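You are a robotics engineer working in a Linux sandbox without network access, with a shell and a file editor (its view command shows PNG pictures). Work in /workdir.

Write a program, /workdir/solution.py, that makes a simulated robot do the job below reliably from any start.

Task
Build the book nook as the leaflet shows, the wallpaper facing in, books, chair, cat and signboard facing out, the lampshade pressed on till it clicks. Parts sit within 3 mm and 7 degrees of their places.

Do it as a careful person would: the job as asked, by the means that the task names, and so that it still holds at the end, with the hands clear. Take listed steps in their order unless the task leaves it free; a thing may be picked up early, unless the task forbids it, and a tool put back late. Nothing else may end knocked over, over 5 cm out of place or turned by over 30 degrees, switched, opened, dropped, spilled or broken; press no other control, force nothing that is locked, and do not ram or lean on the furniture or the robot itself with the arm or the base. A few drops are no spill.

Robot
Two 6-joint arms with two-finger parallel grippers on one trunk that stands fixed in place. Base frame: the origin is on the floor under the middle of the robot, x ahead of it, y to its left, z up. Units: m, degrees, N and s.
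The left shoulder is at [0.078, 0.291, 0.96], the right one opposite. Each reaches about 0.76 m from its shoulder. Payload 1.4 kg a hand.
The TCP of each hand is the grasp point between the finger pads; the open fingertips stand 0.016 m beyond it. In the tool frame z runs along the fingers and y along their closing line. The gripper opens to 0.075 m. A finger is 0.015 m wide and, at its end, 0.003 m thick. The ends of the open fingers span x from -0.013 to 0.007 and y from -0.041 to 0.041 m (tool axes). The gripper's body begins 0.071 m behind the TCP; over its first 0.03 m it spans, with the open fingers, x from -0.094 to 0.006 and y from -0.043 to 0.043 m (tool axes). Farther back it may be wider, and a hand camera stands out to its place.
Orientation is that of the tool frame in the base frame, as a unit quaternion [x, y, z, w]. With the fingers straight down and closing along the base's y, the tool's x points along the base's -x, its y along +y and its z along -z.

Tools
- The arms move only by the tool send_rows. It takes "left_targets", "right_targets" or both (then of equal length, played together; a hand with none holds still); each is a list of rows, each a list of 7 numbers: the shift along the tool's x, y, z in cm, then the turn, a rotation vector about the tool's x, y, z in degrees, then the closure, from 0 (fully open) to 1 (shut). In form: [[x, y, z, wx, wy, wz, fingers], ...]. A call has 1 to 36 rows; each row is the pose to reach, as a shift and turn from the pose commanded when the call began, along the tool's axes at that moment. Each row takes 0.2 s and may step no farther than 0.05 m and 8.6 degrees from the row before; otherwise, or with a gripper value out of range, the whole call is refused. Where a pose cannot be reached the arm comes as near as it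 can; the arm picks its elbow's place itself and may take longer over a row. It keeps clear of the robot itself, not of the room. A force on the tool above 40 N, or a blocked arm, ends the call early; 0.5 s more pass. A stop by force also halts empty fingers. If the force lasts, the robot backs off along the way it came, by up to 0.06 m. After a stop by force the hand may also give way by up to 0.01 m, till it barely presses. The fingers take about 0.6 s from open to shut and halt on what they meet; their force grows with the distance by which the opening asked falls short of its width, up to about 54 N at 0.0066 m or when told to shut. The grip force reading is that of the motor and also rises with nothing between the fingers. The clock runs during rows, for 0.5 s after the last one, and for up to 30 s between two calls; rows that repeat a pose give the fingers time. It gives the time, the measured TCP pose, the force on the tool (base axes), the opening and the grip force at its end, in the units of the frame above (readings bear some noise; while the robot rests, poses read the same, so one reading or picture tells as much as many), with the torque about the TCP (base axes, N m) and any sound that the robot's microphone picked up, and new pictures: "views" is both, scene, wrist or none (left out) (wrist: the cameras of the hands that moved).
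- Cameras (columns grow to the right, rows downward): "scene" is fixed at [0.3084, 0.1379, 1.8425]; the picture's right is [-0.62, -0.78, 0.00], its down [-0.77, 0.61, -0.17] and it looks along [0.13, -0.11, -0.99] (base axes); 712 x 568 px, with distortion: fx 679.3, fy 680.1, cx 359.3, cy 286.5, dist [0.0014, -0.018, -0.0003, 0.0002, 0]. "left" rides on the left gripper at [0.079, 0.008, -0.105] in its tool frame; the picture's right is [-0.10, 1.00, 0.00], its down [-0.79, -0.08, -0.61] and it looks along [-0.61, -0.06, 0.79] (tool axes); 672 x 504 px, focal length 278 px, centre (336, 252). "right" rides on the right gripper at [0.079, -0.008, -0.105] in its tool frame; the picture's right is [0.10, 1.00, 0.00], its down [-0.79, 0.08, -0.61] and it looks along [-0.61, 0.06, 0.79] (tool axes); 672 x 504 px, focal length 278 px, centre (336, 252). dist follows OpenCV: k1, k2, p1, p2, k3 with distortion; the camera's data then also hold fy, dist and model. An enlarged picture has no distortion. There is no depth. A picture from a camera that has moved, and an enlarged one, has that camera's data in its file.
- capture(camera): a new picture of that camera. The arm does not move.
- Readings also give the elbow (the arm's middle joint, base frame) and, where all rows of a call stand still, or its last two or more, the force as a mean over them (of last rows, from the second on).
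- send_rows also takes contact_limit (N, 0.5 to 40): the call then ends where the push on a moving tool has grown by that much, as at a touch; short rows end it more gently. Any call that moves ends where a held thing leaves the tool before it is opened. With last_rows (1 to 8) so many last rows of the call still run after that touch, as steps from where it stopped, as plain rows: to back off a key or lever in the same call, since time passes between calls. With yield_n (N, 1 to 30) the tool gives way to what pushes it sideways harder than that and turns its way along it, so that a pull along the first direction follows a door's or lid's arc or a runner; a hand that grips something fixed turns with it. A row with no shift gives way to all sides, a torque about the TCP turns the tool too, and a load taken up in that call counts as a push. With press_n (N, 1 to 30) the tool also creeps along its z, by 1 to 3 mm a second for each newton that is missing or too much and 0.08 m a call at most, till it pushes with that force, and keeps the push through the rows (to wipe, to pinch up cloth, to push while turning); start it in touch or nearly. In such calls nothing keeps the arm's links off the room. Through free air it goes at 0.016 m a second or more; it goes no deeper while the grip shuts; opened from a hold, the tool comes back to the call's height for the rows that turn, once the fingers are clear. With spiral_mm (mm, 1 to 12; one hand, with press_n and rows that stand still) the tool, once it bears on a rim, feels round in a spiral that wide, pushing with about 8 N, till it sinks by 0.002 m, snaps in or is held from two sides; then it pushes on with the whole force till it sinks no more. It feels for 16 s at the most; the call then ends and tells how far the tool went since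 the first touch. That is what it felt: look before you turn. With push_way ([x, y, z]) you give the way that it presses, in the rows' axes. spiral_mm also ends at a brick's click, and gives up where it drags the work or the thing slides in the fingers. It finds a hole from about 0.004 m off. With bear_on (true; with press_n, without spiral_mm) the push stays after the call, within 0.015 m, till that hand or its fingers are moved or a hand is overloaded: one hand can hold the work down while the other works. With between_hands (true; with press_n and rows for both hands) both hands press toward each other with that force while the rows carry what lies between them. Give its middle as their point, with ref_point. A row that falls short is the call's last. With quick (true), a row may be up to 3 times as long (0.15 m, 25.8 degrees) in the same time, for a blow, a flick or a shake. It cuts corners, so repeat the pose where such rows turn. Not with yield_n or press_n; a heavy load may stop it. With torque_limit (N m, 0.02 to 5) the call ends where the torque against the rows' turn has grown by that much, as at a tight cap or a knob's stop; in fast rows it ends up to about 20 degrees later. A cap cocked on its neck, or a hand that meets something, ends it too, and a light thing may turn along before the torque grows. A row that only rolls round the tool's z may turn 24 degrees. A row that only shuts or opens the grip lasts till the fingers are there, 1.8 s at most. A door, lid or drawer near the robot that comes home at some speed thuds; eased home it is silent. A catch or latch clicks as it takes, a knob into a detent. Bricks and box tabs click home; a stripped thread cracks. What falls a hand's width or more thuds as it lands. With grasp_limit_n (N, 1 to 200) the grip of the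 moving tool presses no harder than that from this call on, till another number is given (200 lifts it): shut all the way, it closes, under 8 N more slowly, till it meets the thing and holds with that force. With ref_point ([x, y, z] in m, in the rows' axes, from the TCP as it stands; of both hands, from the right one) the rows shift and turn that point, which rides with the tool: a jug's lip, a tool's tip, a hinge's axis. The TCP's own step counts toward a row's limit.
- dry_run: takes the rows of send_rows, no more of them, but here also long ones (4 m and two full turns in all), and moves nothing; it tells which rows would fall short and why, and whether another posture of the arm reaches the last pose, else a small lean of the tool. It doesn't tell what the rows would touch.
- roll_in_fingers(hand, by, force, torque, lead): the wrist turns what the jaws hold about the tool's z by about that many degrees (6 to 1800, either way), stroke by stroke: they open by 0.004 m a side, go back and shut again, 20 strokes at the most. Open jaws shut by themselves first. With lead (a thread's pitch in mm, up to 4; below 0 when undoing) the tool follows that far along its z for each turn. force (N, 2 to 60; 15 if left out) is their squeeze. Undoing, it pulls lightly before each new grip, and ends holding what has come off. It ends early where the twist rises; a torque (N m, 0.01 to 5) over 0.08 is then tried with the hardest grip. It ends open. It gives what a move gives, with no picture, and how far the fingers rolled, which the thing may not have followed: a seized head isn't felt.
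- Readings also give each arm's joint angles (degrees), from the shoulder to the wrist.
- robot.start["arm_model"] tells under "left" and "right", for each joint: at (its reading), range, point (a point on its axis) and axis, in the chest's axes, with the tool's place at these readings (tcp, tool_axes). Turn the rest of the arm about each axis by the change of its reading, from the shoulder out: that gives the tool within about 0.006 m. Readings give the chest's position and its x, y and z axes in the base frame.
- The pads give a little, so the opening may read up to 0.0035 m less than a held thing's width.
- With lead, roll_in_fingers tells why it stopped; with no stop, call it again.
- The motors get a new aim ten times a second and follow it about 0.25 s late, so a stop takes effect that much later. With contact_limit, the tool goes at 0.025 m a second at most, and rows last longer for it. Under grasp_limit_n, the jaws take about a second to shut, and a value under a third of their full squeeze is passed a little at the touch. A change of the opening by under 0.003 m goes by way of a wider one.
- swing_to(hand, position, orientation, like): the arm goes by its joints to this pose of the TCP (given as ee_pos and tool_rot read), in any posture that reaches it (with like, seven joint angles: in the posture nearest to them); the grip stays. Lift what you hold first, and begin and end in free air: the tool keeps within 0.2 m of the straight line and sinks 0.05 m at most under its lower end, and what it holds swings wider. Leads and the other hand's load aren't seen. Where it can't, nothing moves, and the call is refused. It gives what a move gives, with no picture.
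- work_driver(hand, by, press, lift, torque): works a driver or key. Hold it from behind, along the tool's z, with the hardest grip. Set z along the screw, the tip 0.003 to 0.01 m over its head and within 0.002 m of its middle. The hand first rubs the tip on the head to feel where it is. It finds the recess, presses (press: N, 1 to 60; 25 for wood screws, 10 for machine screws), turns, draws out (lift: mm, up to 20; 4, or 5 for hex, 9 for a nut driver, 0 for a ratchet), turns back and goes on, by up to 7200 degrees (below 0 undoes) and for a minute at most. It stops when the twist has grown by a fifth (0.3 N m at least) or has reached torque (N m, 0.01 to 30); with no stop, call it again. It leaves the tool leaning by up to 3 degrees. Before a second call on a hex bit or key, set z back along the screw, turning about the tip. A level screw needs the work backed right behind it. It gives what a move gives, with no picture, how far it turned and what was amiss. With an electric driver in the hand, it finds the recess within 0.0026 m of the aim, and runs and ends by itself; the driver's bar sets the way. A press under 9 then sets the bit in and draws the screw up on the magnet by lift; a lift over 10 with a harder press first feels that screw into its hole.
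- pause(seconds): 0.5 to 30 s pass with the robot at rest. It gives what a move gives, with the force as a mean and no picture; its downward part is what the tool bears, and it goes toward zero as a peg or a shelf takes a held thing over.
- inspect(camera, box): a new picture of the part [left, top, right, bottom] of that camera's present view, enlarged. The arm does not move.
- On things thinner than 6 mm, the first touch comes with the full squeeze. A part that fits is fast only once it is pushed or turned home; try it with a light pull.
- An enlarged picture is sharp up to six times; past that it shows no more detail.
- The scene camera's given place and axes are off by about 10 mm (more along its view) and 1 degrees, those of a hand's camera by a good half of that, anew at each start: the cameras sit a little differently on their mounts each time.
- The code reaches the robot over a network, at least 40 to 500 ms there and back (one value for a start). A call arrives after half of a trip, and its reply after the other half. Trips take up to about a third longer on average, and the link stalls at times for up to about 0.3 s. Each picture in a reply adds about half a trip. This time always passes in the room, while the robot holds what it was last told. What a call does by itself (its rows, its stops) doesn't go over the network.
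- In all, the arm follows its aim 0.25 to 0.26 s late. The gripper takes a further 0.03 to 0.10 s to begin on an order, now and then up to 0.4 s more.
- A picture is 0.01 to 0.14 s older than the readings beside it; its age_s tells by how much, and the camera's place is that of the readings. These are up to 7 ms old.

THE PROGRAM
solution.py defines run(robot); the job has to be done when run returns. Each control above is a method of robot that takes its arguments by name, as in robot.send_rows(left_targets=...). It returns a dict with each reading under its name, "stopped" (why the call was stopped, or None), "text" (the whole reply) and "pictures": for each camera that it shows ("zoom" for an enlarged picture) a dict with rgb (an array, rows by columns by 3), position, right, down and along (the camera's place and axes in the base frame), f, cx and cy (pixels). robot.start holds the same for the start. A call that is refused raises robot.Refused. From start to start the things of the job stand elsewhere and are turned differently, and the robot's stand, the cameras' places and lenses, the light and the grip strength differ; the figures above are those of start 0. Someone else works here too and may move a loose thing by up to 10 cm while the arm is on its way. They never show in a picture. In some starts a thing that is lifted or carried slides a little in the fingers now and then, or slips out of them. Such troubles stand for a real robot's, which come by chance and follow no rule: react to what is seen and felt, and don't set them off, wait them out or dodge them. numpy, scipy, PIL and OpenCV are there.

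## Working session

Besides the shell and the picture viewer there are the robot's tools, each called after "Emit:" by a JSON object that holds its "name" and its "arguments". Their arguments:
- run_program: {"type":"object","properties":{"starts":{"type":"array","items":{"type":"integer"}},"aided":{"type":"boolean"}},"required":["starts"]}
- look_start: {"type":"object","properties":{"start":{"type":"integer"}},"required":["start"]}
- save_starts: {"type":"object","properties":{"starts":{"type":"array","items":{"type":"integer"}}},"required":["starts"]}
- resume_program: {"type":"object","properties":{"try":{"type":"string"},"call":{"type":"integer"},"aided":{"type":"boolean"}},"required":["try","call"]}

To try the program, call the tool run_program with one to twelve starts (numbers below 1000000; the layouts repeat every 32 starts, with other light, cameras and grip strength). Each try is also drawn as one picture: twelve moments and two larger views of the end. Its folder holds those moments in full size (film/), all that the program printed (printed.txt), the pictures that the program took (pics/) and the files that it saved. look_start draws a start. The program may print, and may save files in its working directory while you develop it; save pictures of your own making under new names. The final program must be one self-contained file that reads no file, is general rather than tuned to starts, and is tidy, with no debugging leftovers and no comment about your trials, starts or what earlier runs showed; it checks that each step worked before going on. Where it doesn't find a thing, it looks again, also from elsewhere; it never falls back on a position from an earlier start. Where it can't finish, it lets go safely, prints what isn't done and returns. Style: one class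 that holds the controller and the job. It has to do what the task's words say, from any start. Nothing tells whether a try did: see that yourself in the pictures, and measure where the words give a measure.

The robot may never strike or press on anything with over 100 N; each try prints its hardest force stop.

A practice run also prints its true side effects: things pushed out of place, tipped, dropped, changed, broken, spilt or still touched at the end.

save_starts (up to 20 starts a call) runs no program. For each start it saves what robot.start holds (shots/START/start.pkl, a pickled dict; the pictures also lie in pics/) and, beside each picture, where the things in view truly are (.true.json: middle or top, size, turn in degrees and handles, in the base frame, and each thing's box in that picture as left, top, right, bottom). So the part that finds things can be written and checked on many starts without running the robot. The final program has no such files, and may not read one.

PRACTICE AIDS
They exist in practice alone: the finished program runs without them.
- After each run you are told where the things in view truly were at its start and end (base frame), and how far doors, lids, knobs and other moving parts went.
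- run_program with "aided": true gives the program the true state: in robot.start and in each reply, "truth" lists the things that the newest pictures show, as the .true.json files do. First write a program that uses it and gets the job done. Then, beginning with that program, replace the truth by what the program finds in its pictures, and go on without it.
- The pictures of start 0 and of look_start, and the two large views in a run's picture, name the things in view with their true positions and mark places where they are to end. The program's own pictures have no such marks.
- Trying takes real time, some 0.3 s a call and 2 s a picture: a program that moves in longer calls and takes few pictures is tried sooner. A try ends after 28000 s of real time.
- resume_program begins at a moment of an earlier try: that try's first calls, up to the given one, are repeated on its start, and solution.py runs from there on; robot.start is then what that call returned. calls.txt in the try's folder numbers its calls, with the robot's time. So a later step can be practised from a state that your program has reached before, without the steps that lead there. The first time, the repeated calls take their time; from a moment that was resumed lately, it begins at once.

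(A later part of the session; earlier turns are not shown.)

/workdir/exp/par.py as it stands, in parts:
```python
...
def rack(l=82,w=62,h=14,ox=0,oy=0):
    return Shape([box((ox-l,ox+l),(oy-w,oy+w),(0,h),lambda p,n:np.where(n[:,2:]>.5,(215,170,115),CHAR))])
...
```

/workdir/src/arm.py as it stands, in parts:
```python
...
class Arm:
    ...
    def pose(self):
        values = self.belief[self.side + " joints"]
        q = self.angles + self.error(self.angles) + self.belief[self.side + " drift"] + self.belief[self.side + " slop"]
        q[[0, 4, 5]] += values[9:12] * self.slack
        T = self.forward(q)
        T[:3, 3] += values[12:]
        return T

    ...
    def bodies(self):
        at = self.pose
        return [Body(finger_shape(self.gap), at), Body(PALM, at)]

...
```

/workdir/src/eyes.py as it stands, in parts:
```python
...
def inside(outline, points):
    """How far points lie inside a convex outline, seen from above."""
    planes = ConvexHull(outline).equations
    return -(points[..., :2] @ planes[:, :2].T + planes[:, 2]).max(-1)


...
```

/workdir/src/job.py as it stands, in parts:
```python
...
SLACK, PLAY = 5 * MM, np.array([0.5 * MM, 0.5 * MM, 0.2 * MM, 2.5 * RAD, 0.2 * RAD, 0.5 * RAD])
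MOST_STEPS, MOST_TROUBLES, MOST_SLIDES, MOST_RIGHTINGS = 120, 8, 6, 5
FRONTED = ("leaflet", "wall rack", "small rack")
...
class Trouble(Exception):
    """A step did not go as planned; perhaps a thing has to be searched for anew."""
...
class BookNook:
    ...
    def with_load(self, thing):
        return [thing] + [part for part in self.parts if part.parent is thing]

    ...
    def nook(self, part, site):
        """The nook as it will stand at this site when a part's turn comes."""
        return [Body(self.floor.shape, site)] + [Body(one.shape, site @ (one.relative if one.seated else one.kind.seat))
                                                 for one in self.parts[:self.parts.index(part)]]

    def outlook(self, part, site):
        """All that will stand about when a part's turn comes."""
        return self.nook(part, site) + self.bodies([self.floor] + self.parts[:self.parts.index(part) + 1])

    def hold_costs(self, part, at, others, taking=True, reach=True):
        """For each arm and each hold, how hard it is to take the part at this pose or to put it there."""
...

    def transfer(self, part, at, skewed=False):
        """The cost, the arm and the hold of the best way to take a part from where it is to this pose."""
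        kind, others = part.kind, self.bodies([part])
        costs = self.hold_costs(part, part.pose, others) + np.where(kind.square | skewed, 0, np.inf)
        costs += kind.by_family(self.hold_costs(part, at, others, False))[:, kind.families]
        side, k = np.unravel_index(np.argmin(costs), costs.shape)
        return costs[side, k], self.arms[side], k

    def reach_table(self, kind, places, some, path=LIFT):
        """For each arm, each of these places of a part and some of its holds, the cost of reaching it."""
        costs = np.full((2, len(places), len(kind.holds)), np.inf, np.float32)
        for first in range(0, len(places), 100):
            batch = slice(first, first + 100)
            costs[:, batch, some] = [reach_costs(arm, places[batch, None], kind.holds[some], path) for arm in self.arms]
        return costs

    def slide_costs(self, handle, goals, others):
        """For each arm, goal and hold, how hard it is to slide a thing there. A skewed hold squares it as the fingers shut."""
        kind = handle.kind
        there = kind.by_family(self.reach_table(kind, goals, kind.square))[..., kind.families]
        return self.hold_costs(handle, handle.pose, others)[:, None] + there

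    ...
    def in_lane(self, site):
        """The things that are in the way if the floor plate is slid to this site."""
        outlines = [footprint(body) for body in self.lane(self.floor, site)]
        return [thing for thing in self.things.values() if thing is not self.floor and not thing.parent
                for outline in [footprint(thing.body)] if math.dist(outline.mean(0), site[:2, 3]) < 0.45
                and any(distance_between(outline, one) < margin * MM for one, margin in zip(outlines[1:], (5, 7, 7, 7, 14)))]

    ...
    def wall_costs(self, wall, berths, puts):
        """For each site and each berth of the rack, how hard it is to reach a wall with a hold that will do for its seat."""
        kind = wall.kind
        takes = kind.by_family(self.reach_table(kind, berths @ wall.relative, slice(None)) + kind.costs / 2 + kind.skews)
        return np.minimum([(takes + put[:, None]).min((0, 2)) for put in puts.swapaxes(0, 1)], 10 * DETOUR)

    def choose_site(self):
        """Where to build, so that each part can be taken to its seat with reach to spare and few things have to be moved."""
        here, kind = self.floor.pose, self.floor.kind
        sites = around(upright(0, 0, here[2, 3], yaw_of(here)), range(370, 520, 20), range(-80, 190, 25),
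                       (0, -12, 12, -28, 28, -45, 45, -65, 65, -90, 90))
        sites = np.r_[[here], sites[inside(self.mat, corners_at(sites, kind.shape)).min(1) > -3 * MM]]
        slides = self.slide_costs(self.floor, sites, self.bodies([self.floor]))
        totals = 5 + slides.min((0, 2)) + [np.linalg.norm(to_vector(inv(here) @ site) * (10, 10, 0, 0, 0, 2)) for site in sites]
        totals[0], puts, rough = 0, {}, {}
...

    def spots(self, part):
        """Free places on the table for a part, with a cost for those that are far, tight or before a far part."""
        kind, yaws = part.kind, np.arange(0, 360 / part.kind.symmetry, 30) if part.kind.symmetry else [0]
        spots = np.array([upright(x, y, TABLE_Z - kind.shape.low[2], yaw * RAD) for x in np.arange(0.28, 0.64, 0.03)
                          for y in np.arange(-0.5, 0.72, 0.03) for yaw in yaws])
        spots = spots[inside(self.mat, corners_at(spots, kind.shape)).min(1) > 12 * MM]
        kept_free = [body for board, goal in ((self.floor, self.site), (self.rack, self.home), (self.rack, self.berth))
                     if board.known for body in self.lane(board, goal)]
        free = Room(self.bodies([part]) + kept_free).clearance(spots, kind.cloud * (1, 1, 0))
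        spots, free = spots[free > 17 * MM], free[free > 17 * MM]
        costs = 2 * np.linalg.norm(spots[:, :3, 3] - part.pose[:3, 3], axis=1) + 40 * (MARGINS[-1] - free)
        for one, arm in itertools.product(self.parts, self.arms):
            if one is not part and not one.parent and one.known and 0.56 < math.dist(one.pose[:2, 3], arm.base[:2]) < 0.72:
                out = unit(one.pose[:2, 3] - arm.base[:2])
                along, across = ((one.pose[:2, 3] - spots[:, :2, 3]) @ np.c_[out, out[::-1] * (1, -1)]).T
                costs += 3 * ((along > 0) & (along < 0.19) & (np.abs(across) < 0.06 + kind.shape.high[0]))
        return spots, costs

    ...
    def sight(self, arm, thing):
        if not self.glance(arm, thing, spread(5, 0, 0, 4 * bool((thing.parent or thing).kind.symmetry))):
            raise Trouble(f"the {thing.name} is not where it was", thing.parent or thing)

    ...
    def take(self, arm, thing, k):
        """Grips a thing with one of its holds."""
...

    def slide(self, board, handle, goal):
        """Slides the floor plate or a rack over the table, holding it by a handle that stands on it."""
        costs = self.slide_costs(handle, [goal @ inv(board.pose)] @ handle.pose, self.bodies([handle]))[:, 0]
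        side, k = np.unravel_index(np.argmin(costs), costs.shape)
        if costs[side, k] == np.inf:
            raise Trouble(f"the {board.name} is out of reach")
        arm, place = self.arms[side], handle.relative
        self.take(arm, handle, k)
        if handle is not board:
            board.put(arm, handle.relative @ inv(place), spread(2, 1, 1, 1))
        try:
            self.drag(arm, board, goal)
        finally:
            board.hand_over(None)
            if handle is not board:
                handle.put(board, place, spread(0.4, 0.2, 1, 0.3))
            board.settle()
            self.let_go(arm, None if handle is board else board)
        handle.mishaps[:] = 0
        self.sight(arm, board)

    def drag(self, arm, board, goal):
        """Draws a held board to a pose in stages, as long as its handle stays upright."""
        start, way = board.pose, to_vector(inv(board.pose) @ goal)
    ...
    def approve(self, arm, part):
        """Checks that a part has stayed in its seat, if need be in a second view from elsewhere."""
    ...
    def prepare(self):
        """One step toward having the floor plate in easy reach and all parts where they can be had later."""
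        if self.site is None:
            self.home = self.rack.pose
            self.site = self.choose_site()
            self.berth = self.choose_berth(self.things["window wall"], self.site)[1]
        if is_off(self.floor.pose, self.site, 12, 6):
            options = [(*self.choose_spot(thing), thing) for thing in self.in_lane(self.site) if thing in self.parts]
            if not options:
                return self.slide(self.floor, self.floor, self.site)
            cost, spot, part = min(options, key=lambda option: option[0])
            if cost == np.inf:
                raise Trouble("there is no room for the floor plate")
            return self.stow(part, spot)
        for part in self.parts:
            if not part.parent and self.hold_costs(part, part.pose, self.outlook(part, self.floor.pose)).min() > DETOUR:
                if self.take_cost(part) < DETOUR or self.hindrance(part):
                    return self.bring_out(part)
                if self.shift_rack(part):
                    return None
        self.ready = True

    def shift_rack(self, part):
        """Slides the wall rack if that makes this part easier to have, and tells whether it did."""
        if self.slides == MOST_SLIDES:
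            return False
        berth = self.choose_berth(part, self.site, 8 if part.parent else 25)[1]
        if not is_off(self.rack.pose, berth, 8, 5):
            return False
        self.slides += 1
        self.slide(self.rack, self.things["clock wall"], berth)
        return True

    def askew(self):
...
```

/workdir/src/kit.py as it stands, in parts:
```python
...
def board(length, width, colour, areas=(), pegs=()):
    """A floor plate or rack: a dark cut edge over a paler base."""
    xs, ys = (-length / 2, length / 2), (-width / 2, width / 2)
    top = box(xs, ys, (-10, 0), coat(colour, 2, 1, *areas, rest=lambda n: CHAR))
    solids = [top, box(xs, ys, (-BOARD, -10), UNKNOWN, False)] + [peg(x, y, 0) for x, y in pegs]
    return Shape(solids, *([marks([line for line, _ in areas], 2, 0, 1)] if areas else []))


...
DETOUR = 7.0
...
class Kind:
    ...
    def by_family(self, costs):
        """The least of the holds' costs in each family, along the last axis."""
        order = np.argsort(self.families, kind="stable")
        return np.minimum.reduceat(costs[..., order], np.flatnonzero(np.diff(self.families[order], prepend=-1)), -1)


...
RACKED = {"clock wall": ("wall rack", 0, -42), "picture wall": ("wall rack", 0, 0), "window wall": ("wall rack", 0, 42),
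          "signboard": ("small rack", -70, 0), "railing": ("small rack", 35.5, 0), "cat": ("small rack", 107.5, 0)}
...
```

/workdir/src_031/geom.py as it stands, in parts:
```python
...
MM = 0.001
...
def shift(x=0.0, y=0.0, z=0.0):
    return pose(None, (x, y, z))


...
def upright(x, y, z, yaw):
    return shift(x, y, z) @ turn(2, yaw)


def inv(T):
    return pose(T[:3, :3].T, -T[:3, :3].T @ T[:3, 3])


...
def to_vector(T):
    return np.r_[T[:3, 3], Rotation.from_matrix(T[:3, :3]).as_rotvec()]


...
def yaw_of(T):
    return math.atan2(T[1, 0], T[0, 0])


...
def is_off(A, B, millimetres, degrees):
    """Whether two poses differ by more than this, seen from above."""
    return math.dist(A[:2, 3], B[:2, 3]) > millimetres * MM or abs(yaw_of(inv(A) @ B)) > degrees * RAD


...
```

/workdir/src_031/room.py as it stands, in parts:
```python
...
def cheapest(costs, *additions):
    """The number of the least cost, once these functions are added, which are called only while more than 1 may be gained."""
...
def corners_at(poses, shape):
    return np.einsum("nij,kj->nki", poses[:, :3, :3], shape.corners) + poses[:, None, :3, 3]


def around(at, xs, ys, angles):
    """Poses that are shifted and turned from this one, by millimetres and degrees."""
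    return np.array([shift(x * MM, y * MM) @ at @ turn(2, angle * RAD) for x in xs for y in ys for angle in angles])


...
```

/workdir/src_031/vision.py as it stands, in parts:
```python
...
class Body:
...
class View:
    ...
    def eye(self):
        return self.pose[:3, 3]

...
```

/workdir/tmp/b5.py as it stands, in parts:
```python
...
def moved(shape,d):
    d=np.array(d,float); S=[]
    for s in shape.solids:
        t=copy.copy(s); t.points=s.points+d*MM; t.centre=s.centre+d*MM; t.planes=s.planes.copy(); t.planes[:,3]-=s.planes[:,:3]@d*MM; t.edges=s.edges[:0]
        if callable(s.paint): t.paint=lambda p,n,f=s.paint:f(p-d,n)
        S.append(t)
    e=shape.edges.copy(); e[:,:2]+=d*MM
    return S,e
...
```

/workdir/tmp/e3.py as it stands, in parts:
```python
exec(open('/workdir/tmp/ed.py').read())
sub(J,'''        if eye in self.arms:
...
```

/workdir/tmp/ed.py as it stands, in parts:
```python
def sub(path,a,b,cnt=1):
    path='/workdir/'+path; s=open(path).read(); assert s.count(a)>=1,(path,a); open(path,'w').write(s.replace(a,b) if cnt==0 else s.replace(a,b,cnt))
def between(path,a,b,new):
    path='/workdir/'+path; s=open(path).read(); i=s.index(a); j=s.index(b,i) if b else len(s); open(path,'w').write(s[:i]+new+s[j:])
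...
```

```bash
cd /workdir && cp -r src src_033 && cat tmp/ed.py && cat > tmp/e4.py <<'E'
exec(open('/workdir/tmp/ed.py').read())
between(J,'    def choose_site(self):','    def spots(self, part):','''    def handles(self):
        """What the floor plate can be slid by: its bare pegs, or else the low parts that sit on it without turning."""
        load = self.with_load(self.floor)
        return [part for part in load if part.name in ("armchair", "railing") and part.seated] if load[1:] else load

    def haul(self, board, handles, goal):
        """The cost, the arm and the hold of the best way to slide a board to this pose, and the handle."""
        return min([(*self.transfer(handle, goal @ inv(board.pose) @ handle.pose, True, self.with_load(board)), handle)
                    for handle in handles], key=lambda option: option[0])

    def seat_costs(self, part, sites, urgent):
        """For each arm, site and family of holds, how hard it is to mount a part. For a plate the nook may yet be moved."""
        kind, here = part.kind, self.floor.pose
        reach = 2 * self.reach_table(kind, sites @ kind.seat, kind.coarse, kind.way_in)
        reach = np.minimum(reach, 3 * DETOUR if part.name in RACKED and not urgent else np.inf)
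        return kind.by_family(reach + self.hold_costs(part, here @ kind.seat, self.nook(part, here), False, False)[:, None])

    def choose_site(self):
        """Where to build on, so that each part can be taken to its seat with reach to spare and few things have to be moved."""
        here, todo = self.floor.pose, [part for part in self.parts if not part.seated]
        sites = around(upright(0, 0, here[2, 3], yaw_of(here)), range(370, 520, 20), range(-80, 190, 25),
                       (0, -12, 12, -28, 28, -45, 45, -65, 65, -90, 90))
        sites = np.r_[[here], sites[inside(self.mat, corners_at(sites, self.floor.shape)).min(1) > -3 * MM]]
        slides = np.min([self.slide_costs(handle, sites @ inv(here) @ handle.pose, self.bodies([handle])).min((0, 2))
                         for handle in self.handles()], 0)
        totals = 5 + slides + [np.linalg.norm(to_vector(inv(here) @ site) * (10, 10, 0, 0, 0, 2)) for site in sites]
        totals[0], puts = 0, {part: self.seat_costs(part, shift(10 * MM) @ sites, part is todo[0]) for part in todo}
        small, walls = (self.with_load(self.things[rack])[1:] for rack in ("small rack", "wall rack"))
        movable, batches = self.with_load(self.floor) + self.with_load(self.rack), [some for some in (walls[:-1], walls[-1:]) if some]

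        def cost(part, takes, some=slice(None)):
            takes = np.minimum(part.kind.by_family(takes), np.inf if part.name in RACKED else DETOUR)
            return np.minimum((takes[:, None] + puts[part][:, some]).min((0, 2)), 10 * DETOUR)

        def among_all(part, site):
            """What a plate costs to take from the small rack, with the nook standing at this site."""
            gone = self.in_lane(site) + movable + self.parts[:self.parts.index(part) + 1]
            return self.hold_costs(part, part.pose, self.nook(part, site) + self.bodies(gone))

        rough = {part: cost(part, self.hold_costs(part, part.pose, self.bodies([part] + movable))) for part in todo if part not in walls}
        for batch in batches:
            berths, costs = self.berths(walls[-1] in batch, self.bodies([self.floor] + self.parts[:self.parts.index(walls[0])]))
            rough[batch[0]] = (costs + sum(self.wall_costs(wall, berths, puts[wall]) for wall in batch)).min(1)
        return sites[cheapest(
            totals + sum(rough.values()),
            lambda k: sum(0.7 * DETOUR if thing in self.parts else np.inf for thing in self.in_lane(sites[k]) if k),
            lambda k: sum(cost(part, among_all(part, sites[k]), [k])[0] - rough[part][k] for part in small),
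            lambda k: k and max(self.haul(self.floor, self.handles(), sites[k])[0] - slides[k] - DETOUR, 0) if self.ready else 0,
            lambda k: sum(max(self.choose_berth(wall, sites[k], 2, wall is todo[0])[0] - rough[wall][k], 0) for wall, *_ in batches))]

    def choose_berth(self, first, site, tries=8, urgent=False):
        """The cost and the pose to slide the wall rack to, so that this part can be had, and the walls that come next."""
        *walls, clock = self.with_load(self.rack)[1:]
        walls, inverse = [clock] if first is clock else walls, inv(self.rack.pose)
        berths, costs = self.berths(first is clock, self.outlook(first, site) + [first.body] if first in walls else self.bodies())
        puts = {wall: self.seat_costs(wall, site[None], urgent and wall is first) for wall in walls}

        def exact(part, k):
            motions = {one.name: berths[k] @ inverse for one in self.with_load(self.rack)}
            *others, body = [Body(body.shape, motions.get(body.name, np.eye(4)) @ body.pose)
                             for body in (self.outlook(part, site) if part in walls else self.bodies([part])) + [part.body]]
            takes = self.hold_costs(part, body.pose, others) + np.where(part.kind.square | bool(k or part is not clock), 0, np.inf)
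            return min((part.kind.by_family(takes)[:, None] + puts.get(part, 0)).min(), 10 * DETOUR if part is first else 5 * DETOUR)

        rough = costs + (first in walls) * sum(self.wall_costs(wall, berths, puts[wall])[0] for wall in walls)
        order, tried = list(np.argsort(rough)), []
        while order and len(tried) < tries:
            k = order[0]
            tried.append((costs[k] + sum(exact(part, k) for part in (walls if first in walls else [first])), berths[k]))
            order = [i for i in order[1:] if rough[i] < min(cost for cost, _ in tried)
                     and (not i * k or is_off(berths[i], berths[k], 45, 25))]
        return min(tried, key=lambda entry: entry[0])

''')
sub(J,'''    def transfer(self, part, at, skewed=False):
        """The cost, the arm and the hold of the best way to take a part from where it is to this pose."""
        kind, others = part.kind, self.bodies([part])
        costs = self.hold_costs(part, part.pose, others) + np.where(kind.square | skewed, 0, np.inf)
        costs += kind.by_family(self.hold_costs(part, at, others, False))[:, kind.families]
''','''    def transfer(self, part, at, skewed=False, along=()):
        """The cost, the arm and the hold of the best way to take a part, and some things along with it, to this pose."""
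        kind = part.kind
        costs = self.hold_costs(part, part.pose, self.bodies([part])) + np.where(kind.square | skewed, 0, np.inf)
        costs += kind.by_family(self.hold_costs(part, at, self.bodies([part, *along]), False))[:, kind.families]
''')
sub(J,'''    def slide(self, board, handle, goal):
        """Slides the floor plate or a rack over the table, holding it by a handle that stands on it."""
        costs = self.slide_costs(handle, [goal @ inv(board.pose)] @ handle.pose, self.bodies([handle]))[:, 0]
        side, k = np.unravel_index(np.argmin(costs), costs.shape)
        if costs[side, k] == np.inf:
            raise Trouble(f"the {board.name} is out of reach")
        arm, place = self.arms[side], handle.relative
''','''    def slide(self, board, handles, goal):
        """Slides the floor plate or a rack over the table, holding it by one of the handles that stand on it."""
        cost, arm, k, handle = self.haul(board, handles, goal)
        self.slides, place, seated = self.slides + 1, handle.relative, handle.seated
        if cost == np.inf:
            raise Trouble(f"the {board.name} is out of reach")
''')
sub(J,'''        handle.mishaps[:] = 0
        self.sight(arm, board)
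''','''        handle.mishaps[:] = 0
        self.sight(arm, board)
        if seated:
            self.approve(arm, handle)
''')
sub(J,'if is_off(self.floor.pose, self.site, 12, 6):','if is_off(self.floor.pose, self.site, 12, 6) and self.slides < MOST_SLIDES:')
sub(J,'return self.slide(self.floor, self.floor, self.site)','return self.slide(self.floor, self.handles(), self.site)')
sub(J,'''        self.slides += 1
        self.slide(self.rack, self.things["clock wall"], berth)
        return True
''','''        self.slide(self.rack, [self.things["clock wall"]], berth)
        return True

    def shift_nook(self):
        """Plans to slide the half-built nook if that makes the next parts easier to mount, and tells whether it does."""
        if self.handles() and self.slides < MOST_SLIDES:
            self.site = self.choose_site()
            self.ready = not is_off(self.floor.pose, self.site, 12, 6)
        return not self.ready
''')
sub(J,'if self.slides == MOST_SLIDES:','if self.slides >= MOST_SLIDES:')
sub(J,'MOST_RIGHTINGS = 120, 8, 6, 5','MOST_RIGHTINGS = 120, 8, 12, 5')
sub(J,'''        if cost == np.inf:
            raise Trouble(f"the {part.name} is out of reach")
        self.take(arm, part, k)
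''','''        if cost > 2 * DETOUR and self.shift_nook():
            return None
        if cost == np.inf:
            raise Trouble(f"the {part.name} is out of reach")
        self.take(arm, part, k)
''')
E
python3 tmp/e4.py; cat tmp/rf1.txt tmp/rf2.txt | tail -32
```

```text
def sub(path,a,b,cnt=1):
    path='/workdir/'+path; s=open(path).read(); assert s.count(a)>=1,(path,a); open(path,'w').write(s.replace(a,b) if cnt==0 else s.replace(a,b,cnt))
def between(path,a,b,new):
    path='/workdir/'+path; s=open(path).read(); i=s.index(a); j=s.index(b,i) if b else len(s); open(path,'w').write(s[:i]+new+s[j:])
J,A,R,K,Y,V,B='src/job.py','src/arm.py','src/room.py','src/kit.py','src/eyes.py','src/vision.py','src/belief.py'
1.6 0.695 [13.7, 13.3, 4.6, 9.2, 19.1, 0.4]
1.3 0.683 [13.7, 13.3, 4.6, 9.2, 19.1, 0.6]
1.1 0.666 [13.7, 13.3, 4.6, 9.2, 19.1, 0.6]
after (array([-0.6 ,  0.96,  0.14,  0.1 , -0.05]), array([0.67, 0.07, 0.22, 0.2 , 0.18]))
lamp stand 48 [55, 83, 35, 60]
before (array([-0.37,  0.9 ,  0.19,  0.01,  0.05]), array([0.62, 0.09, 0.18, 0.15, 0.14]))
1.6 0.573 [9.8, 9.8, 5.4, 4.45, 8.6, 29.7, 5.95, 34.0, 47.5, 52.4]
1.3 0.563 [9.8, 9.8, 5.4, 4.45, 8.6, 29.7, 5.95, 34.0, 47.5, 52.4]
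1.1 0.556 [9.8, 9.8, 5.3, 4.45, 8.6, 29.6, 5.85, 34.2, 47.6, 52.3]
after (array([-0.22,  0.89,  0.18,  0.05,  0.09]), array([0.56, 0.09, 0.19, 0.16, 0.16]))
pot plant 48 [128, 29, 57, 49]
before (array([ 0.75,  0.69, -0.15,  0.55,  0.06]), array([0.64, 0.08, 0.53, 0.48, 0.33]))
1.6 0.497 [6.75, 8.4, 11.2, 7.5, 11.5, 6.4, 8.3, 15.6, 8.3, 19.1, 7.2, 21.6, 3.5, 24.3]
1.3 0.483 [6.75, 8.4, 11.2, 7.5, 11.7, 6.2, 8.3, 15.6, 8.3, 19.1, 7.2, 21.6, 3.5, 24.3]
1.1 0.465 [6.75, 8.4, 11.2, 7.5, 11.6, 6.1, 8.3, 15.6, 8.3, 19.1, 7.2, 21.5, 3.5, 24.4]
after (array([ 0.15,  0.7 , -0.13,  0.57,  0.11]), array([0.71, 0.09, 0.54, 0.48, 0.32]))
armchair 48 [329, 106, 146, 33]
before (array([-0.27,  0.85, -0.25, -0.05, -0.01]), array([0.32, 0.07, 0.37, 0.17, 0.17]))
1.6 0.605 [18.1, 15.0, 15.0, 5.5, 17.0, 8.2, 16.1, 42.0, 12.1, 16.0, 16.0, 19.1, 15.0, 12.3, 25.2, 3.1]
1.3 0.594 [18.1, 15.0, 15.0, 5.5, 17.0, 8.4, 16.1, 42.0, 12.1, 16.0, 16.0, 19.1, 15.0, 12.1, 25.2, 3.1]
1.1 0.584 [18.1, 15.0, 15.0, 5.5, 17.0, 8.5, 16.1, 42.0, 12.1, 16.0, 16.0, 19.1, 15.0, 12.2, 25.1, 3.1]
after (array([-0.2 ,  0.84, -0.25, -0.05, -0.01]), array([0.3 , 0.07, 0.37, 0.17, 0.17]))
footstool 48 [249, 83, 99, 24]
before (array([-0.07,  0.77,  0.11, -0.08, -0.08]), array([0.34, 0.11, 0.2 , 0.15, 0.1 ]))
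1.6 0.592 [9.1, 10.5, 12.0, 8.0, 15.0]
1.3 0.584 [9.1, 10.5, 12.0, 8.0, 15.0]
1.1 0.576 [9.1, 10.5, 11.9, 8.0, 15.0]
after (array([-0.08,  0.78,  0.12, -0.07, -0.05]), array([0.31, 0.1 , 0.2 , 0.15, 0.1 ]))
table disc 45 [143, 71, 61, 9]
before (array([-0.01,  0.75, -0.03,  0.19,  0.2 ]), array([0.55, 0.1 , 0.25, 0.33, 0.26]))
1.6 0.52 [16.2, 17.0, 8.6]
1.3 0.505 [16.2, 17.0, 8.6]
```

```bash
cd /workdir && ls && cat mk.sh && wc -l src/*.py && cat src/kit.py
```

```text
__pycache__
exp
mk.sh
pics
runs
shots
solution.py
src
src_018
src_026
src_027
src_031
src_033
start0
tmp
#!/bin/bash
cat src/geom.py src/vision.py src/kit.py src/belief.py src/arm.py $(ls src/room.py src/eyes.py src/plan.py src/job.py 2>/dev/null) $(for e in "$@"; do echo exp/$e.py; done) > solution.py; python3 -m py_compile solution.py; date
   208 src/arm.py
   133 src/belief.py
   174 src/eyes.py
    93 src/geom.py
  1141 src/job.py
   272 src/kit.py
   246 src/room.py
   296 src/vision.py
  2563 total


# ---------------------------------------------------------------- the kit, in mm; the front of a part is its -y

TABLE_Z = 0.74
PLY, SLOT, TAB, PEG, BOARD, SHELF, WALL = 4.9, 5.4, 9.0, 4.5, 15.0, 30.0, 120.0
MAT, OAK, BIRCH, CHAR, CUT = (125, 150, 120), (210, 155, 87), (215, 175, 118), (38, 30, 22), (85, 65, 50)
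BRASS, WALNUT, OCHRE, BLACK = (115, 95, 25), (82, 60, 43), (160, 115, 42), (30, 30, 30)
FLOOR_PEGS = [(-56, 43), (-20, 43), (56, 42), (10, 14), (30, 14), (-28, -8), (20, -28)]


def peg(x, y, z, paint=(190, 150, 100)):
    return lathe([(2.5, z), (2.5, z + 2.4), (1.9, z + 3.8), (0.8, z + PEG)], paint, (x, y), 12)


def coat(ground, axis, side, *areas, rest=None):
    """Paint with convex areas of other colours on the faces that look to this side of an axis."""
    def paint(points, normals):
        colour = np.tile(np.array(ground, float), (len(points), 1))
        flat = np.delete(points, axis, axis=1)
        for line, shade in areas:
            way, to = np.diff(line, axis=0), flat[:, None] - line[:-1]
            colour[(way[:, 0] * to[..., 1] >= way[:, 1] * to[..., 0]).all(1)] = shade
        away = normals[:, axis] * side < 0.5
        colour[away] = ground if rest is None else rest(normals[away])
        return colour
    return paint


def plywood(ground=(150, 115, 70), *areas):
    return coat(ground, 1, -1, *areas, rest=lambda n: np.where(n[:, 1:2] > 0.5, (150, 115, 70), CUT))


def plate(outline, paint):
    return Solid([(x, y, z) for x, z in outline for y in (-PLY / 2, PLY / 2)], paint)


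def mirrored(outline):
    return [(side * x, z) for x, z in outline for side in (-1, 1)]


def tab(x, width, z=0.0, length=-TAB):
    end = z + length
    half = [(width / 2, z), (width / 2, end - math.copysign(1.3, length)), (width / 2 - 1.3, end)]
    return plate(np.array(mirrored(half)) + (x, 0), plywood())


def rounded(width, low, high, radius):
    corners = ((1, high - radius), (-1, high - radius), (-1, low + radius), (1, low + radius))
    line = [(side * (width / 2 - radius) + radius * math.cos(a), z + radius * math.sin(a))
            for k, (side, z) in enumerate(corners) for a in (k + np.arange(5) / 4) * math.pi / 2]
    return np.array(line + line[:1])


def cushion(xs, ys, zs, radius=3.1):
    a = np.radians([0, 30, 60, 90])
    ways = np.array([(math.cos(u) * math.cos(v), math.sin(u) * math.cos(v), math.sin(v)) for u in a for v in a])
    return Solid(np.concatenate([(x, y, z) + radius * (ways - 1) * (i, j, k) for x, i in zip(xs, (-1, 1))
                                 for y, j in zip(ys, (-1, 1)) for z, k in zip(zs, (-1, 1))]), OCHRE)


def tube(path, radius, paint):
    """A bent rod through these (x, z) points."""
    t, points = np.radians(range(0, 360, 30)), np.insert(np.array(path, float), 1, 0, axis=1)
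    rings = [radius * (np.outer(np.cos(t), np.cross(unit(way), (0, 1, 0))) + np.outer(np.sin(t), (0, 1, 0)))
             for way in np.diff(points, axis=0)]
    return [Solid(np.r_[a + ring, b + ring], paint) for a, b, ring in zip(points, points[1:], rings)]


def board(length, width, colour, areas=(), pegs=()):
    """A floor plate or rack: a dark cut edge over a paler base."""
    xs, ys = (-length / 2, length / 2), (-width / 2, width / 2)
    top = box(xs, ys, (-10, 0), coat(colour, 2, 1, *areas, rest=lambda n: CHAR))
    solids = [top, box(xs, ys, (-BOARD, -10), UNKNOWN, False)] + [peg(x, y, 0) for x, y in pegs]
    return Shape(solids, *([marks([line for line, _ in areas], 2, 0, 1)] if areas else []))


def floor_shape():
    red = (187, 76, 61)
    rug = [(ellipse(7, -10, 46 - inset, 36 - inset), colour) for inset, colour in
           ((0, red), (4.1, (245, 220, 160)), (5.8, red), (9.5, (85, 105, 105)), (12.4, red))]
    slots = [(x, 60, 20.9, SLOT) for x in (-40, 40)] + [(x, y, SLOT, 20.9) for x in (-75, 75) for y in (-35, 35)]
    slots += [(-50, -46, 16.9, SLOT), (20, -60, 12.9, SLOT), (56, -60, 12.9, SLOT)]
    return board(170, 140, OAK, rug + [(rectangle(*slot), CHAR) for slot in slots], FLOOR_PEGS)


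def shelf_shape(colour, pegs):
    books = rectangle(0, 17.05, 51, 19.9)
    case = box((-28, 28), (-9.95, 9.95), (0, SHELF), coat(colour, 1, -1, (books, UNKNOWN)))
    return Shape([case] + [peg(x, 0, SHELF) for x in pegs], marks([books], 1, -9.95, -1))


def turned(colour, *profiles, top=None, sides=24):
    return Shape([lathe(profile, colour, sides=sides) for profile in profiles] + ([top] if top else []))


def chair_shape():
    return Shape([box((-18.1, 18.1), (-15, 15), (0, 5.5), (60, 42, 30)), cushion((-17, 17), (8.2, 16.1), (5.5, 42)),
                  cushion((-12.1, 12.1), (-16, 9.2), (5.5, 16)), cushion((-19.1, -12.1), (-15, 12.3), (5.5, 25.2)),
                  cushion((12.1, 19.1), (-15, 12.3), (5.5, 25.2))])


def plant_shape():
    return Shape([lathe([(6.75, 0), (8.4, 11.2), (7.5, 11.9)], (105, 60, 38)),
                  lathe([(6, 12), (8.3, 15.6), (8.3, 19.1), (7.2, 21.2), (3.5, 24.3)], (80, 120, 60), sides=16)])


def teapot_shape():
    china = (185, 186, 175)
    belly = lathe([(6.8, 0), (8.45, 5), (8.3, 9.3), (7.45, 10.8), (4.85, 13.5), (0.3, 17)], china)
    return Shape([belly] + tube([(-7, 4.4), (-11.2, 5), (-11.2, 11), (-6, 11.65)], 1, china)
                 + tube([(7, 6.4), (10.25, 7.5), (12.3, 12.2)], 1.2, china))


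def wall_shape(width, tabs, paper, frame, inner, top_tabs=(-45, 45)):
    areas = [(rectangle(0, 17, width + 2, 36), (65, 45, 25)), frame, inner]
    solids = [plate(rectangle(0, 60, width, 120), plywood(paper, *areas))]
    solids += [tab(x, 20) for x in (-tabs, tabs)] + [tab(x, 14, 120, 8) for x in top_tabs]
    return Shape(solids, marks([[(-width / 2, 35), (width / 2, 35)], frame[0], inner[0]], 1, -PLY / 2, -1))


def sign_shape():
    ink, lines = (38, 32, 42), [rounded(96 - 2 * inset, inset, 26 - inset, 4.2 - inset / 2) for inset in (1.45, 2.5)]
    face = plate(rounded(96, 0, 26, 4.2), plywood(ink, (lines[0], (130, 110, 70)), (lines[1], ink)))
    return Shape([face, tab(0, 30)], marks(lines, 1, -PLY / 2, -1))


def railing_shape():
    paint = plywood((125, 102, 65))
    bars = [(0, 2.6, 56, 5.2), (0, 23.6, 56, 5)] + [(x, 13.15, 5, 15.9) for x in (-13, 0, 13)]
    bars += [(x, 13.15, 4.5, 15.9) for x in (-25.75, 25.75)]
    return Shape([plate(rectangle(*bar), paint) for bar in bars] + [tab(x, 12) for x in (-18, 18)])


def cat_shape():
    belly = np.maximum(ellipse(0, 8, 5.1, 9), (-9, 0))
    paint = plywood((150, 92, 35), (belly, (150, 138, 112)))
    body = mirrored([(11.9, 0), (13.5, 8.2), (12.9, 13.9), (10.5, 20), (6.2, 24.5)])
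    head = mirrored([(6.2, 24.5), (8.3, 27), (8.9, 29.8), (8.2, 35.9), (3.2, 37.3)])
    ears = [[(8.2 * side, 35.9), (8 * side, 41.9), (3.2 * side, 37.3)] for side in (-1, 1)]
    return Shape([plate(outline, paint) for outline in [body, head] + ears] + [tab(0, 16)],
                 marks([belly[np.r_[-10:0, 1:43]]], 1, -PLY / 2, -1))


def beam_shape():
    slots = [rectangle(x, 0, 5.5, 15.2) for x in (-75, 75)] + [rectangle(0, 0, 31, 5.5)]
    paint = coat((125, 90, 70), 2, 1, *[(slot, UNKNOWN) for slot in slots], rest=lambda n: (60, 42, 32))
    return Shape([box((-85, 85), (-12, 12), (0, 8.8), paint)], marks(slots, 2, 8.8, 1))


def leaflet_shape():
    card = [(x, y + back, z) for x in (-210, 210) for y, z in ((0, 0), (148.5, 257.2)) for back in (0, 2)]
    prop = [(x, y, z) for x in (-208, 208) for y, z in ((5, 0), (175, 0), (150, 250))]
    return Shape([Solid(card, (215, 215, 195)), Solid(prop, UNKNOWN, False)])


PAD, TIP = np.array([-1.5, 0, 11]) * MM, np.array([3.5, 0, 15.5]) * MM
FINGER_END = np.array([[6.5, 0, 16], [-6, 0, 16]]) * MM
LEANS = (-22.5, -15, -7.5, 0, 7.5, 15, 22.5, 30, 37.5, 43, 47, 50, 53)
DETOUR = 7.0
ALONG, ACROSS, AROUND = (0, 180), (90, 270), range(0, 360, 15)
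LIFT = (np.eye(4), shift(z=28 * MM))


def slanted(side, across, height, slant, swing=0.0):
    """A plate off its seat toward one side and leaning that way, with the ends of its tabs at this place."""
    return (shift(0, side * across * MM, (height - TAB) * MM) @ turn(2, swing * RAD) @ turn(0, -side * slant * RAD)
            @ shift(z=TAB * MM))


def grips(point, width, headings=AROUND, skews=(0,), pad=PAD, extra=0.0, lowest=1.5):
    """Ways to take a part at a point where it is this wide. A skewed hand turns the part as it shuts."""
    return [SimpleNamespace(point=np.array(point) * MM, width=width * MM, heading=heading, skew=skew, pad=pad,
                            cost=extra, lowest=min(lowest, point[2]) * MM) for heading in headings for skew in skews]


def peg_grips():
    pairs = [(np.array(a), np.array(b)) for a, b in itertools.combinations(FLOOR_PEGS, 2) if 30 < math.dist(a, b) < 55]
    return [grip for a, b in pairs for grip in grips((*(a + b) / 2, 0), math.dist(a, b) + 5,
            math.atan2(*(b - a)[::-1]) / RAD + np.array(ACROSS), pad=TIP, extra=np.linalg.norm(a + b) / 80)]


class Kind:
    """A thing of the kit: its shape, the hand's poses to hold it, and its seat (x, y, z, turn) on the floor plate.

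    Symmetry is how many of its turns look the same, 0 for a round part. Depth is how far it sinks into its seat.
    Holds of one family leave the part in the hand in the same way.
    """

    def __init__(self, name, shape, ways=(), seat=(0, 0, 0, 0), on=(), symmetry=1, depth=PEG):
        self.name, self.shape, self.on, self.symmetry, self.depth = name, shape, on, symmetry, depth * MM
        self.seat = upright(*np.array(seat[:3]) * MM, seat[3] * RAD)
        self.turns = np.array([turn(2, a * RAD) for a in range(0, 360, 360 // symmetry if symmetry else 15)])
        self.cloud, self.outward = shape_cloud(shape), 1 if name.endswith("wall") else -1
        self.way_in = LIFT + ((slanted(self.outward, 4, 9, 8.5),) if depth == TAB else ())
        self.grips, holds, families, spans, costs = [], [], [], [], []
        for grip, lean in itertools.product(ways, LEANS):
            hold = tool_pose(grip.point, (grip.heading + grip.skew) * RAD, lean * RAD) @ shift(*-grip.pad)
            hold[2, 3] += max(0, grip.lowest - apply(hold, FINGER_END)[:, 2].min())
            self.grips.append(grip)
            holds.append(hold)
            costs.append(grip.cost + ((lean - 12) / 25) ** 2)
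            families.append((*grip.point, grip.width, lean, grip.heading % (360 / symmetry) if symmetry else 0))
            x, y, z = apply(inv(hold), self.cloud).T
            between = (x < 10 * MM) & (x > 0.9 * np.minimum(z, 0) - 24 * MM)
            spans.append(round(2 * np.abs(y[between]).max(), 3) if grip.skew else grip.width)
        self.holds, self.spans, self.costs = np.array(holds), np.array(spans), np.array(costs)
        self.skews = np.array([abs(grip.skew) / 8 for grip in self.grips])
        self.square = self.skews == 0
        self.coarse = self.square & np.array([grip.heading % 30 != 15 for grip in self.grips], bool)
        self.families = np.unique(np.array(families), axis=0, return_inverse=True)[1].ravel() if ways else None

    def by_family(self, costs):
        """The least of the holds' costs in each family, along the last axis."""
        order = np.argsort(self.families, kind="stable")
        return np.minimum.reduceat(costs[..., order], np.flatnonzero(np.diff(self.families[order], prepend=-1)), -1)


def kit():
    """The leaflet, the two racks, the floor plate and then the parts in the leaflet's order."""
    skews = (0, -13, 13, -26, 26)
    shelf = grips((0, 0, 21), 20, ALONG, skews) + grips((0, 0, 21), 56, ACROSS, skews, extra=0.3)
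    chair = grips((0, 0, 17), 38.2, ACROSS, skews) + grips((0, 0, 12), 32, ALONG, skews, extra=1)
    wall = [grip for x in (0, -25, 25) for grip in grips((x, 0, 107), PLY, ALONG, extra=abs(x) / 50)]
    lamp = turned(BRASS, [(9.8, 0), (9.8, 5.4), (4.45, 9)], [(4.45, 9), (4.45, 29.7)],
                  [(4.45, 29.7), (5.95, 34), (5.95, 47.5), (4.45, 52)], [(4.45, 52), (4.45, 62)],
                  top=peg(0, 0, 62, BRASS))
    shade = turned((205, 185, 135), [(13.7, 0), (13.3, 5), (9.2, 19.1)], sides=32)
    stool = turned((52, 98, 90), [(9.1, 0), (10.5, 12), (8, 15)])
    leg = turned(WALNUT, [(9.9, 0), (9.9, 5.6), (4.45, 9.1)], [(4.45, 9.1), (4.45, 11.3)],
                 [(4.45, 11.3), (6.5, 13.7), (6.5, 24)], top=peg(0, 0, 24))
    disc = turned((195, 155, 100), [(16.2, 0), (17, 8.6)], top=peg(0, 0, 8.6), sides=32)
    window = wall_shape(144, 40, (125, 115, 85), (rectangle(33, 77, 46, 62), (40, 30, 22)),
                        (rectangle(33, 77, 40.4, 56.4), (80, 100, 115)), ())
    picture = wall_shape(125, 35, (35, 70, 45), (rectangle(-6.5, 78.8, 40, 42.5), (130, 85, 30)),
                         (rectangle(-6.5, 78.8, 34.6, 37.1), (130, 120, 95)))
    clock = wall_shape(125, 35, (115, 48, 36), (ellipse(0, 82, 16, 16), (45, 35, 25)),
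                       (ellipse(0, 82, 13.6, 13.6), (170, 170, 145)))
    beam, side_walls = (beam_shape(), grips((0, 0, 7), 24, ALONG, lowest=3.2)), ("picture wall", "clock wall")
    teapot = grips((0, 0, 9), 16.9, [heading for heading in AROUND if not 50 < heading % 180 < 130])
    return [
        Kind("leaflet", leaflet_shape()),
        Kind("wall rack", board(160, 120, BIRCH)),
        Kind("small rack", board(260, 50, BIRCH)),
        Kind("floor", floor_shape(), peg_grips()),
        Kind("red shelf", shelf_shape((130, 52, 45), (-18, 18)), shelf, (-38, 43, 0, 0)),
        Kind("green shelf", shelf_shape((52, 92, 56), (-18, 18)), shelf, (-38, 43, SHELF, 0), ["red shelf"]),
        Kind("blue shelf", shelf_shape((48, 66, 102), (0,)), shelf, (-38, 43, 2 * SHELF, 0), ["green shelf"]),
        Kind("pot plant", plant_shape(), grips((0, 0, 13), 17), (-38, 43, 3 * SHELF, 0), ["blue shelf"], 0),
        Kind("lamp stand", lamp, grips((0, 0, 40), 11.9), (56, 42, 0, 0), symmetry=0),
        Kind("lampshade", shade, grips((0, 0, 6), 27), (56, 42, 62, 0), ["lamp stand"], 0),
        Kind("armchair", chair_shape(), chair, (20, 14, 0, 0)),
        Kind("footstool", stool, grips((0, 0, 11), 21), (20, -28, 0, 0), symmetry=0),
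        Kind("table leg", leg, grips((0, 0, 19), 13), (-28, -8, 0, 0), symmetry=0),
        Kind("table disc", disc, grips((0, 0, 7), 34), (-28, -8, 24, 0), ["table leg"], 0),
        Kind("teapot", teapot_shape(), teapot, (-28, -8, 32.6, 0), ["table disc"]),
        Kind("railing", railing_shape(), grips((0, 0, 18), PLY, ALONG), (38, -60, 0, 0), depth=TAB),
        Kind("cat", cat_shape(), grips((0, 0, 24), PLY, ALONG), (-50, -46, 0, 0), depth=TAB),
        Kind("window wall", window, wall, (0, 60, 0, 0), depth=TAB),
        Kind("picture wall", picture, wall, (-75, 0, 0, 90), depth=TAB),
        Kind("clock wall", clock, wall + grips((0, 0, 107), PLY, ALONG, skews[1:], extra=2 * DETOUR), (75, 0, 0, -90), depth=TAB),
        Kind("back beam", *beam, (0, 45, 120, 0), side_walls, 2, 8),
        Kind("front beam", *beam, (0, -45, 120, 0), side_walls, 2, 8),
        Kind("signboard", sign_shape(), grips((0, 0, 16), PLY, ALONG), (0, -45, 128.8, 0), ["front beam"], depth=TAB),
    ]


RACKED = {"clock wall": ("wall rack", 0, -42), "picture wall": ("wall rack", 0, 0), "window wall": ("wall rack", 0, 42),
          "signboard": ("small rack", -70, 0), "railing": ("small rack", 35.5, 0), "cat": ("small rack", 107.5, 0)}
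BACKDROP = Body(Shape([box((-200, 1400), (-1000, 1200), (600, 660), MAT, False)]), np.eye(4))
ROBOT_STAND = Body(Shape([box((-100, 175), (-430, 430), (700, 850), UNKNOWN, False)]
                         + [lathe([(102, 850), (102, 1250)], UNKNOWN, (60, y), 12, False) for y in (-300, 300)]), np.eye(4))
```

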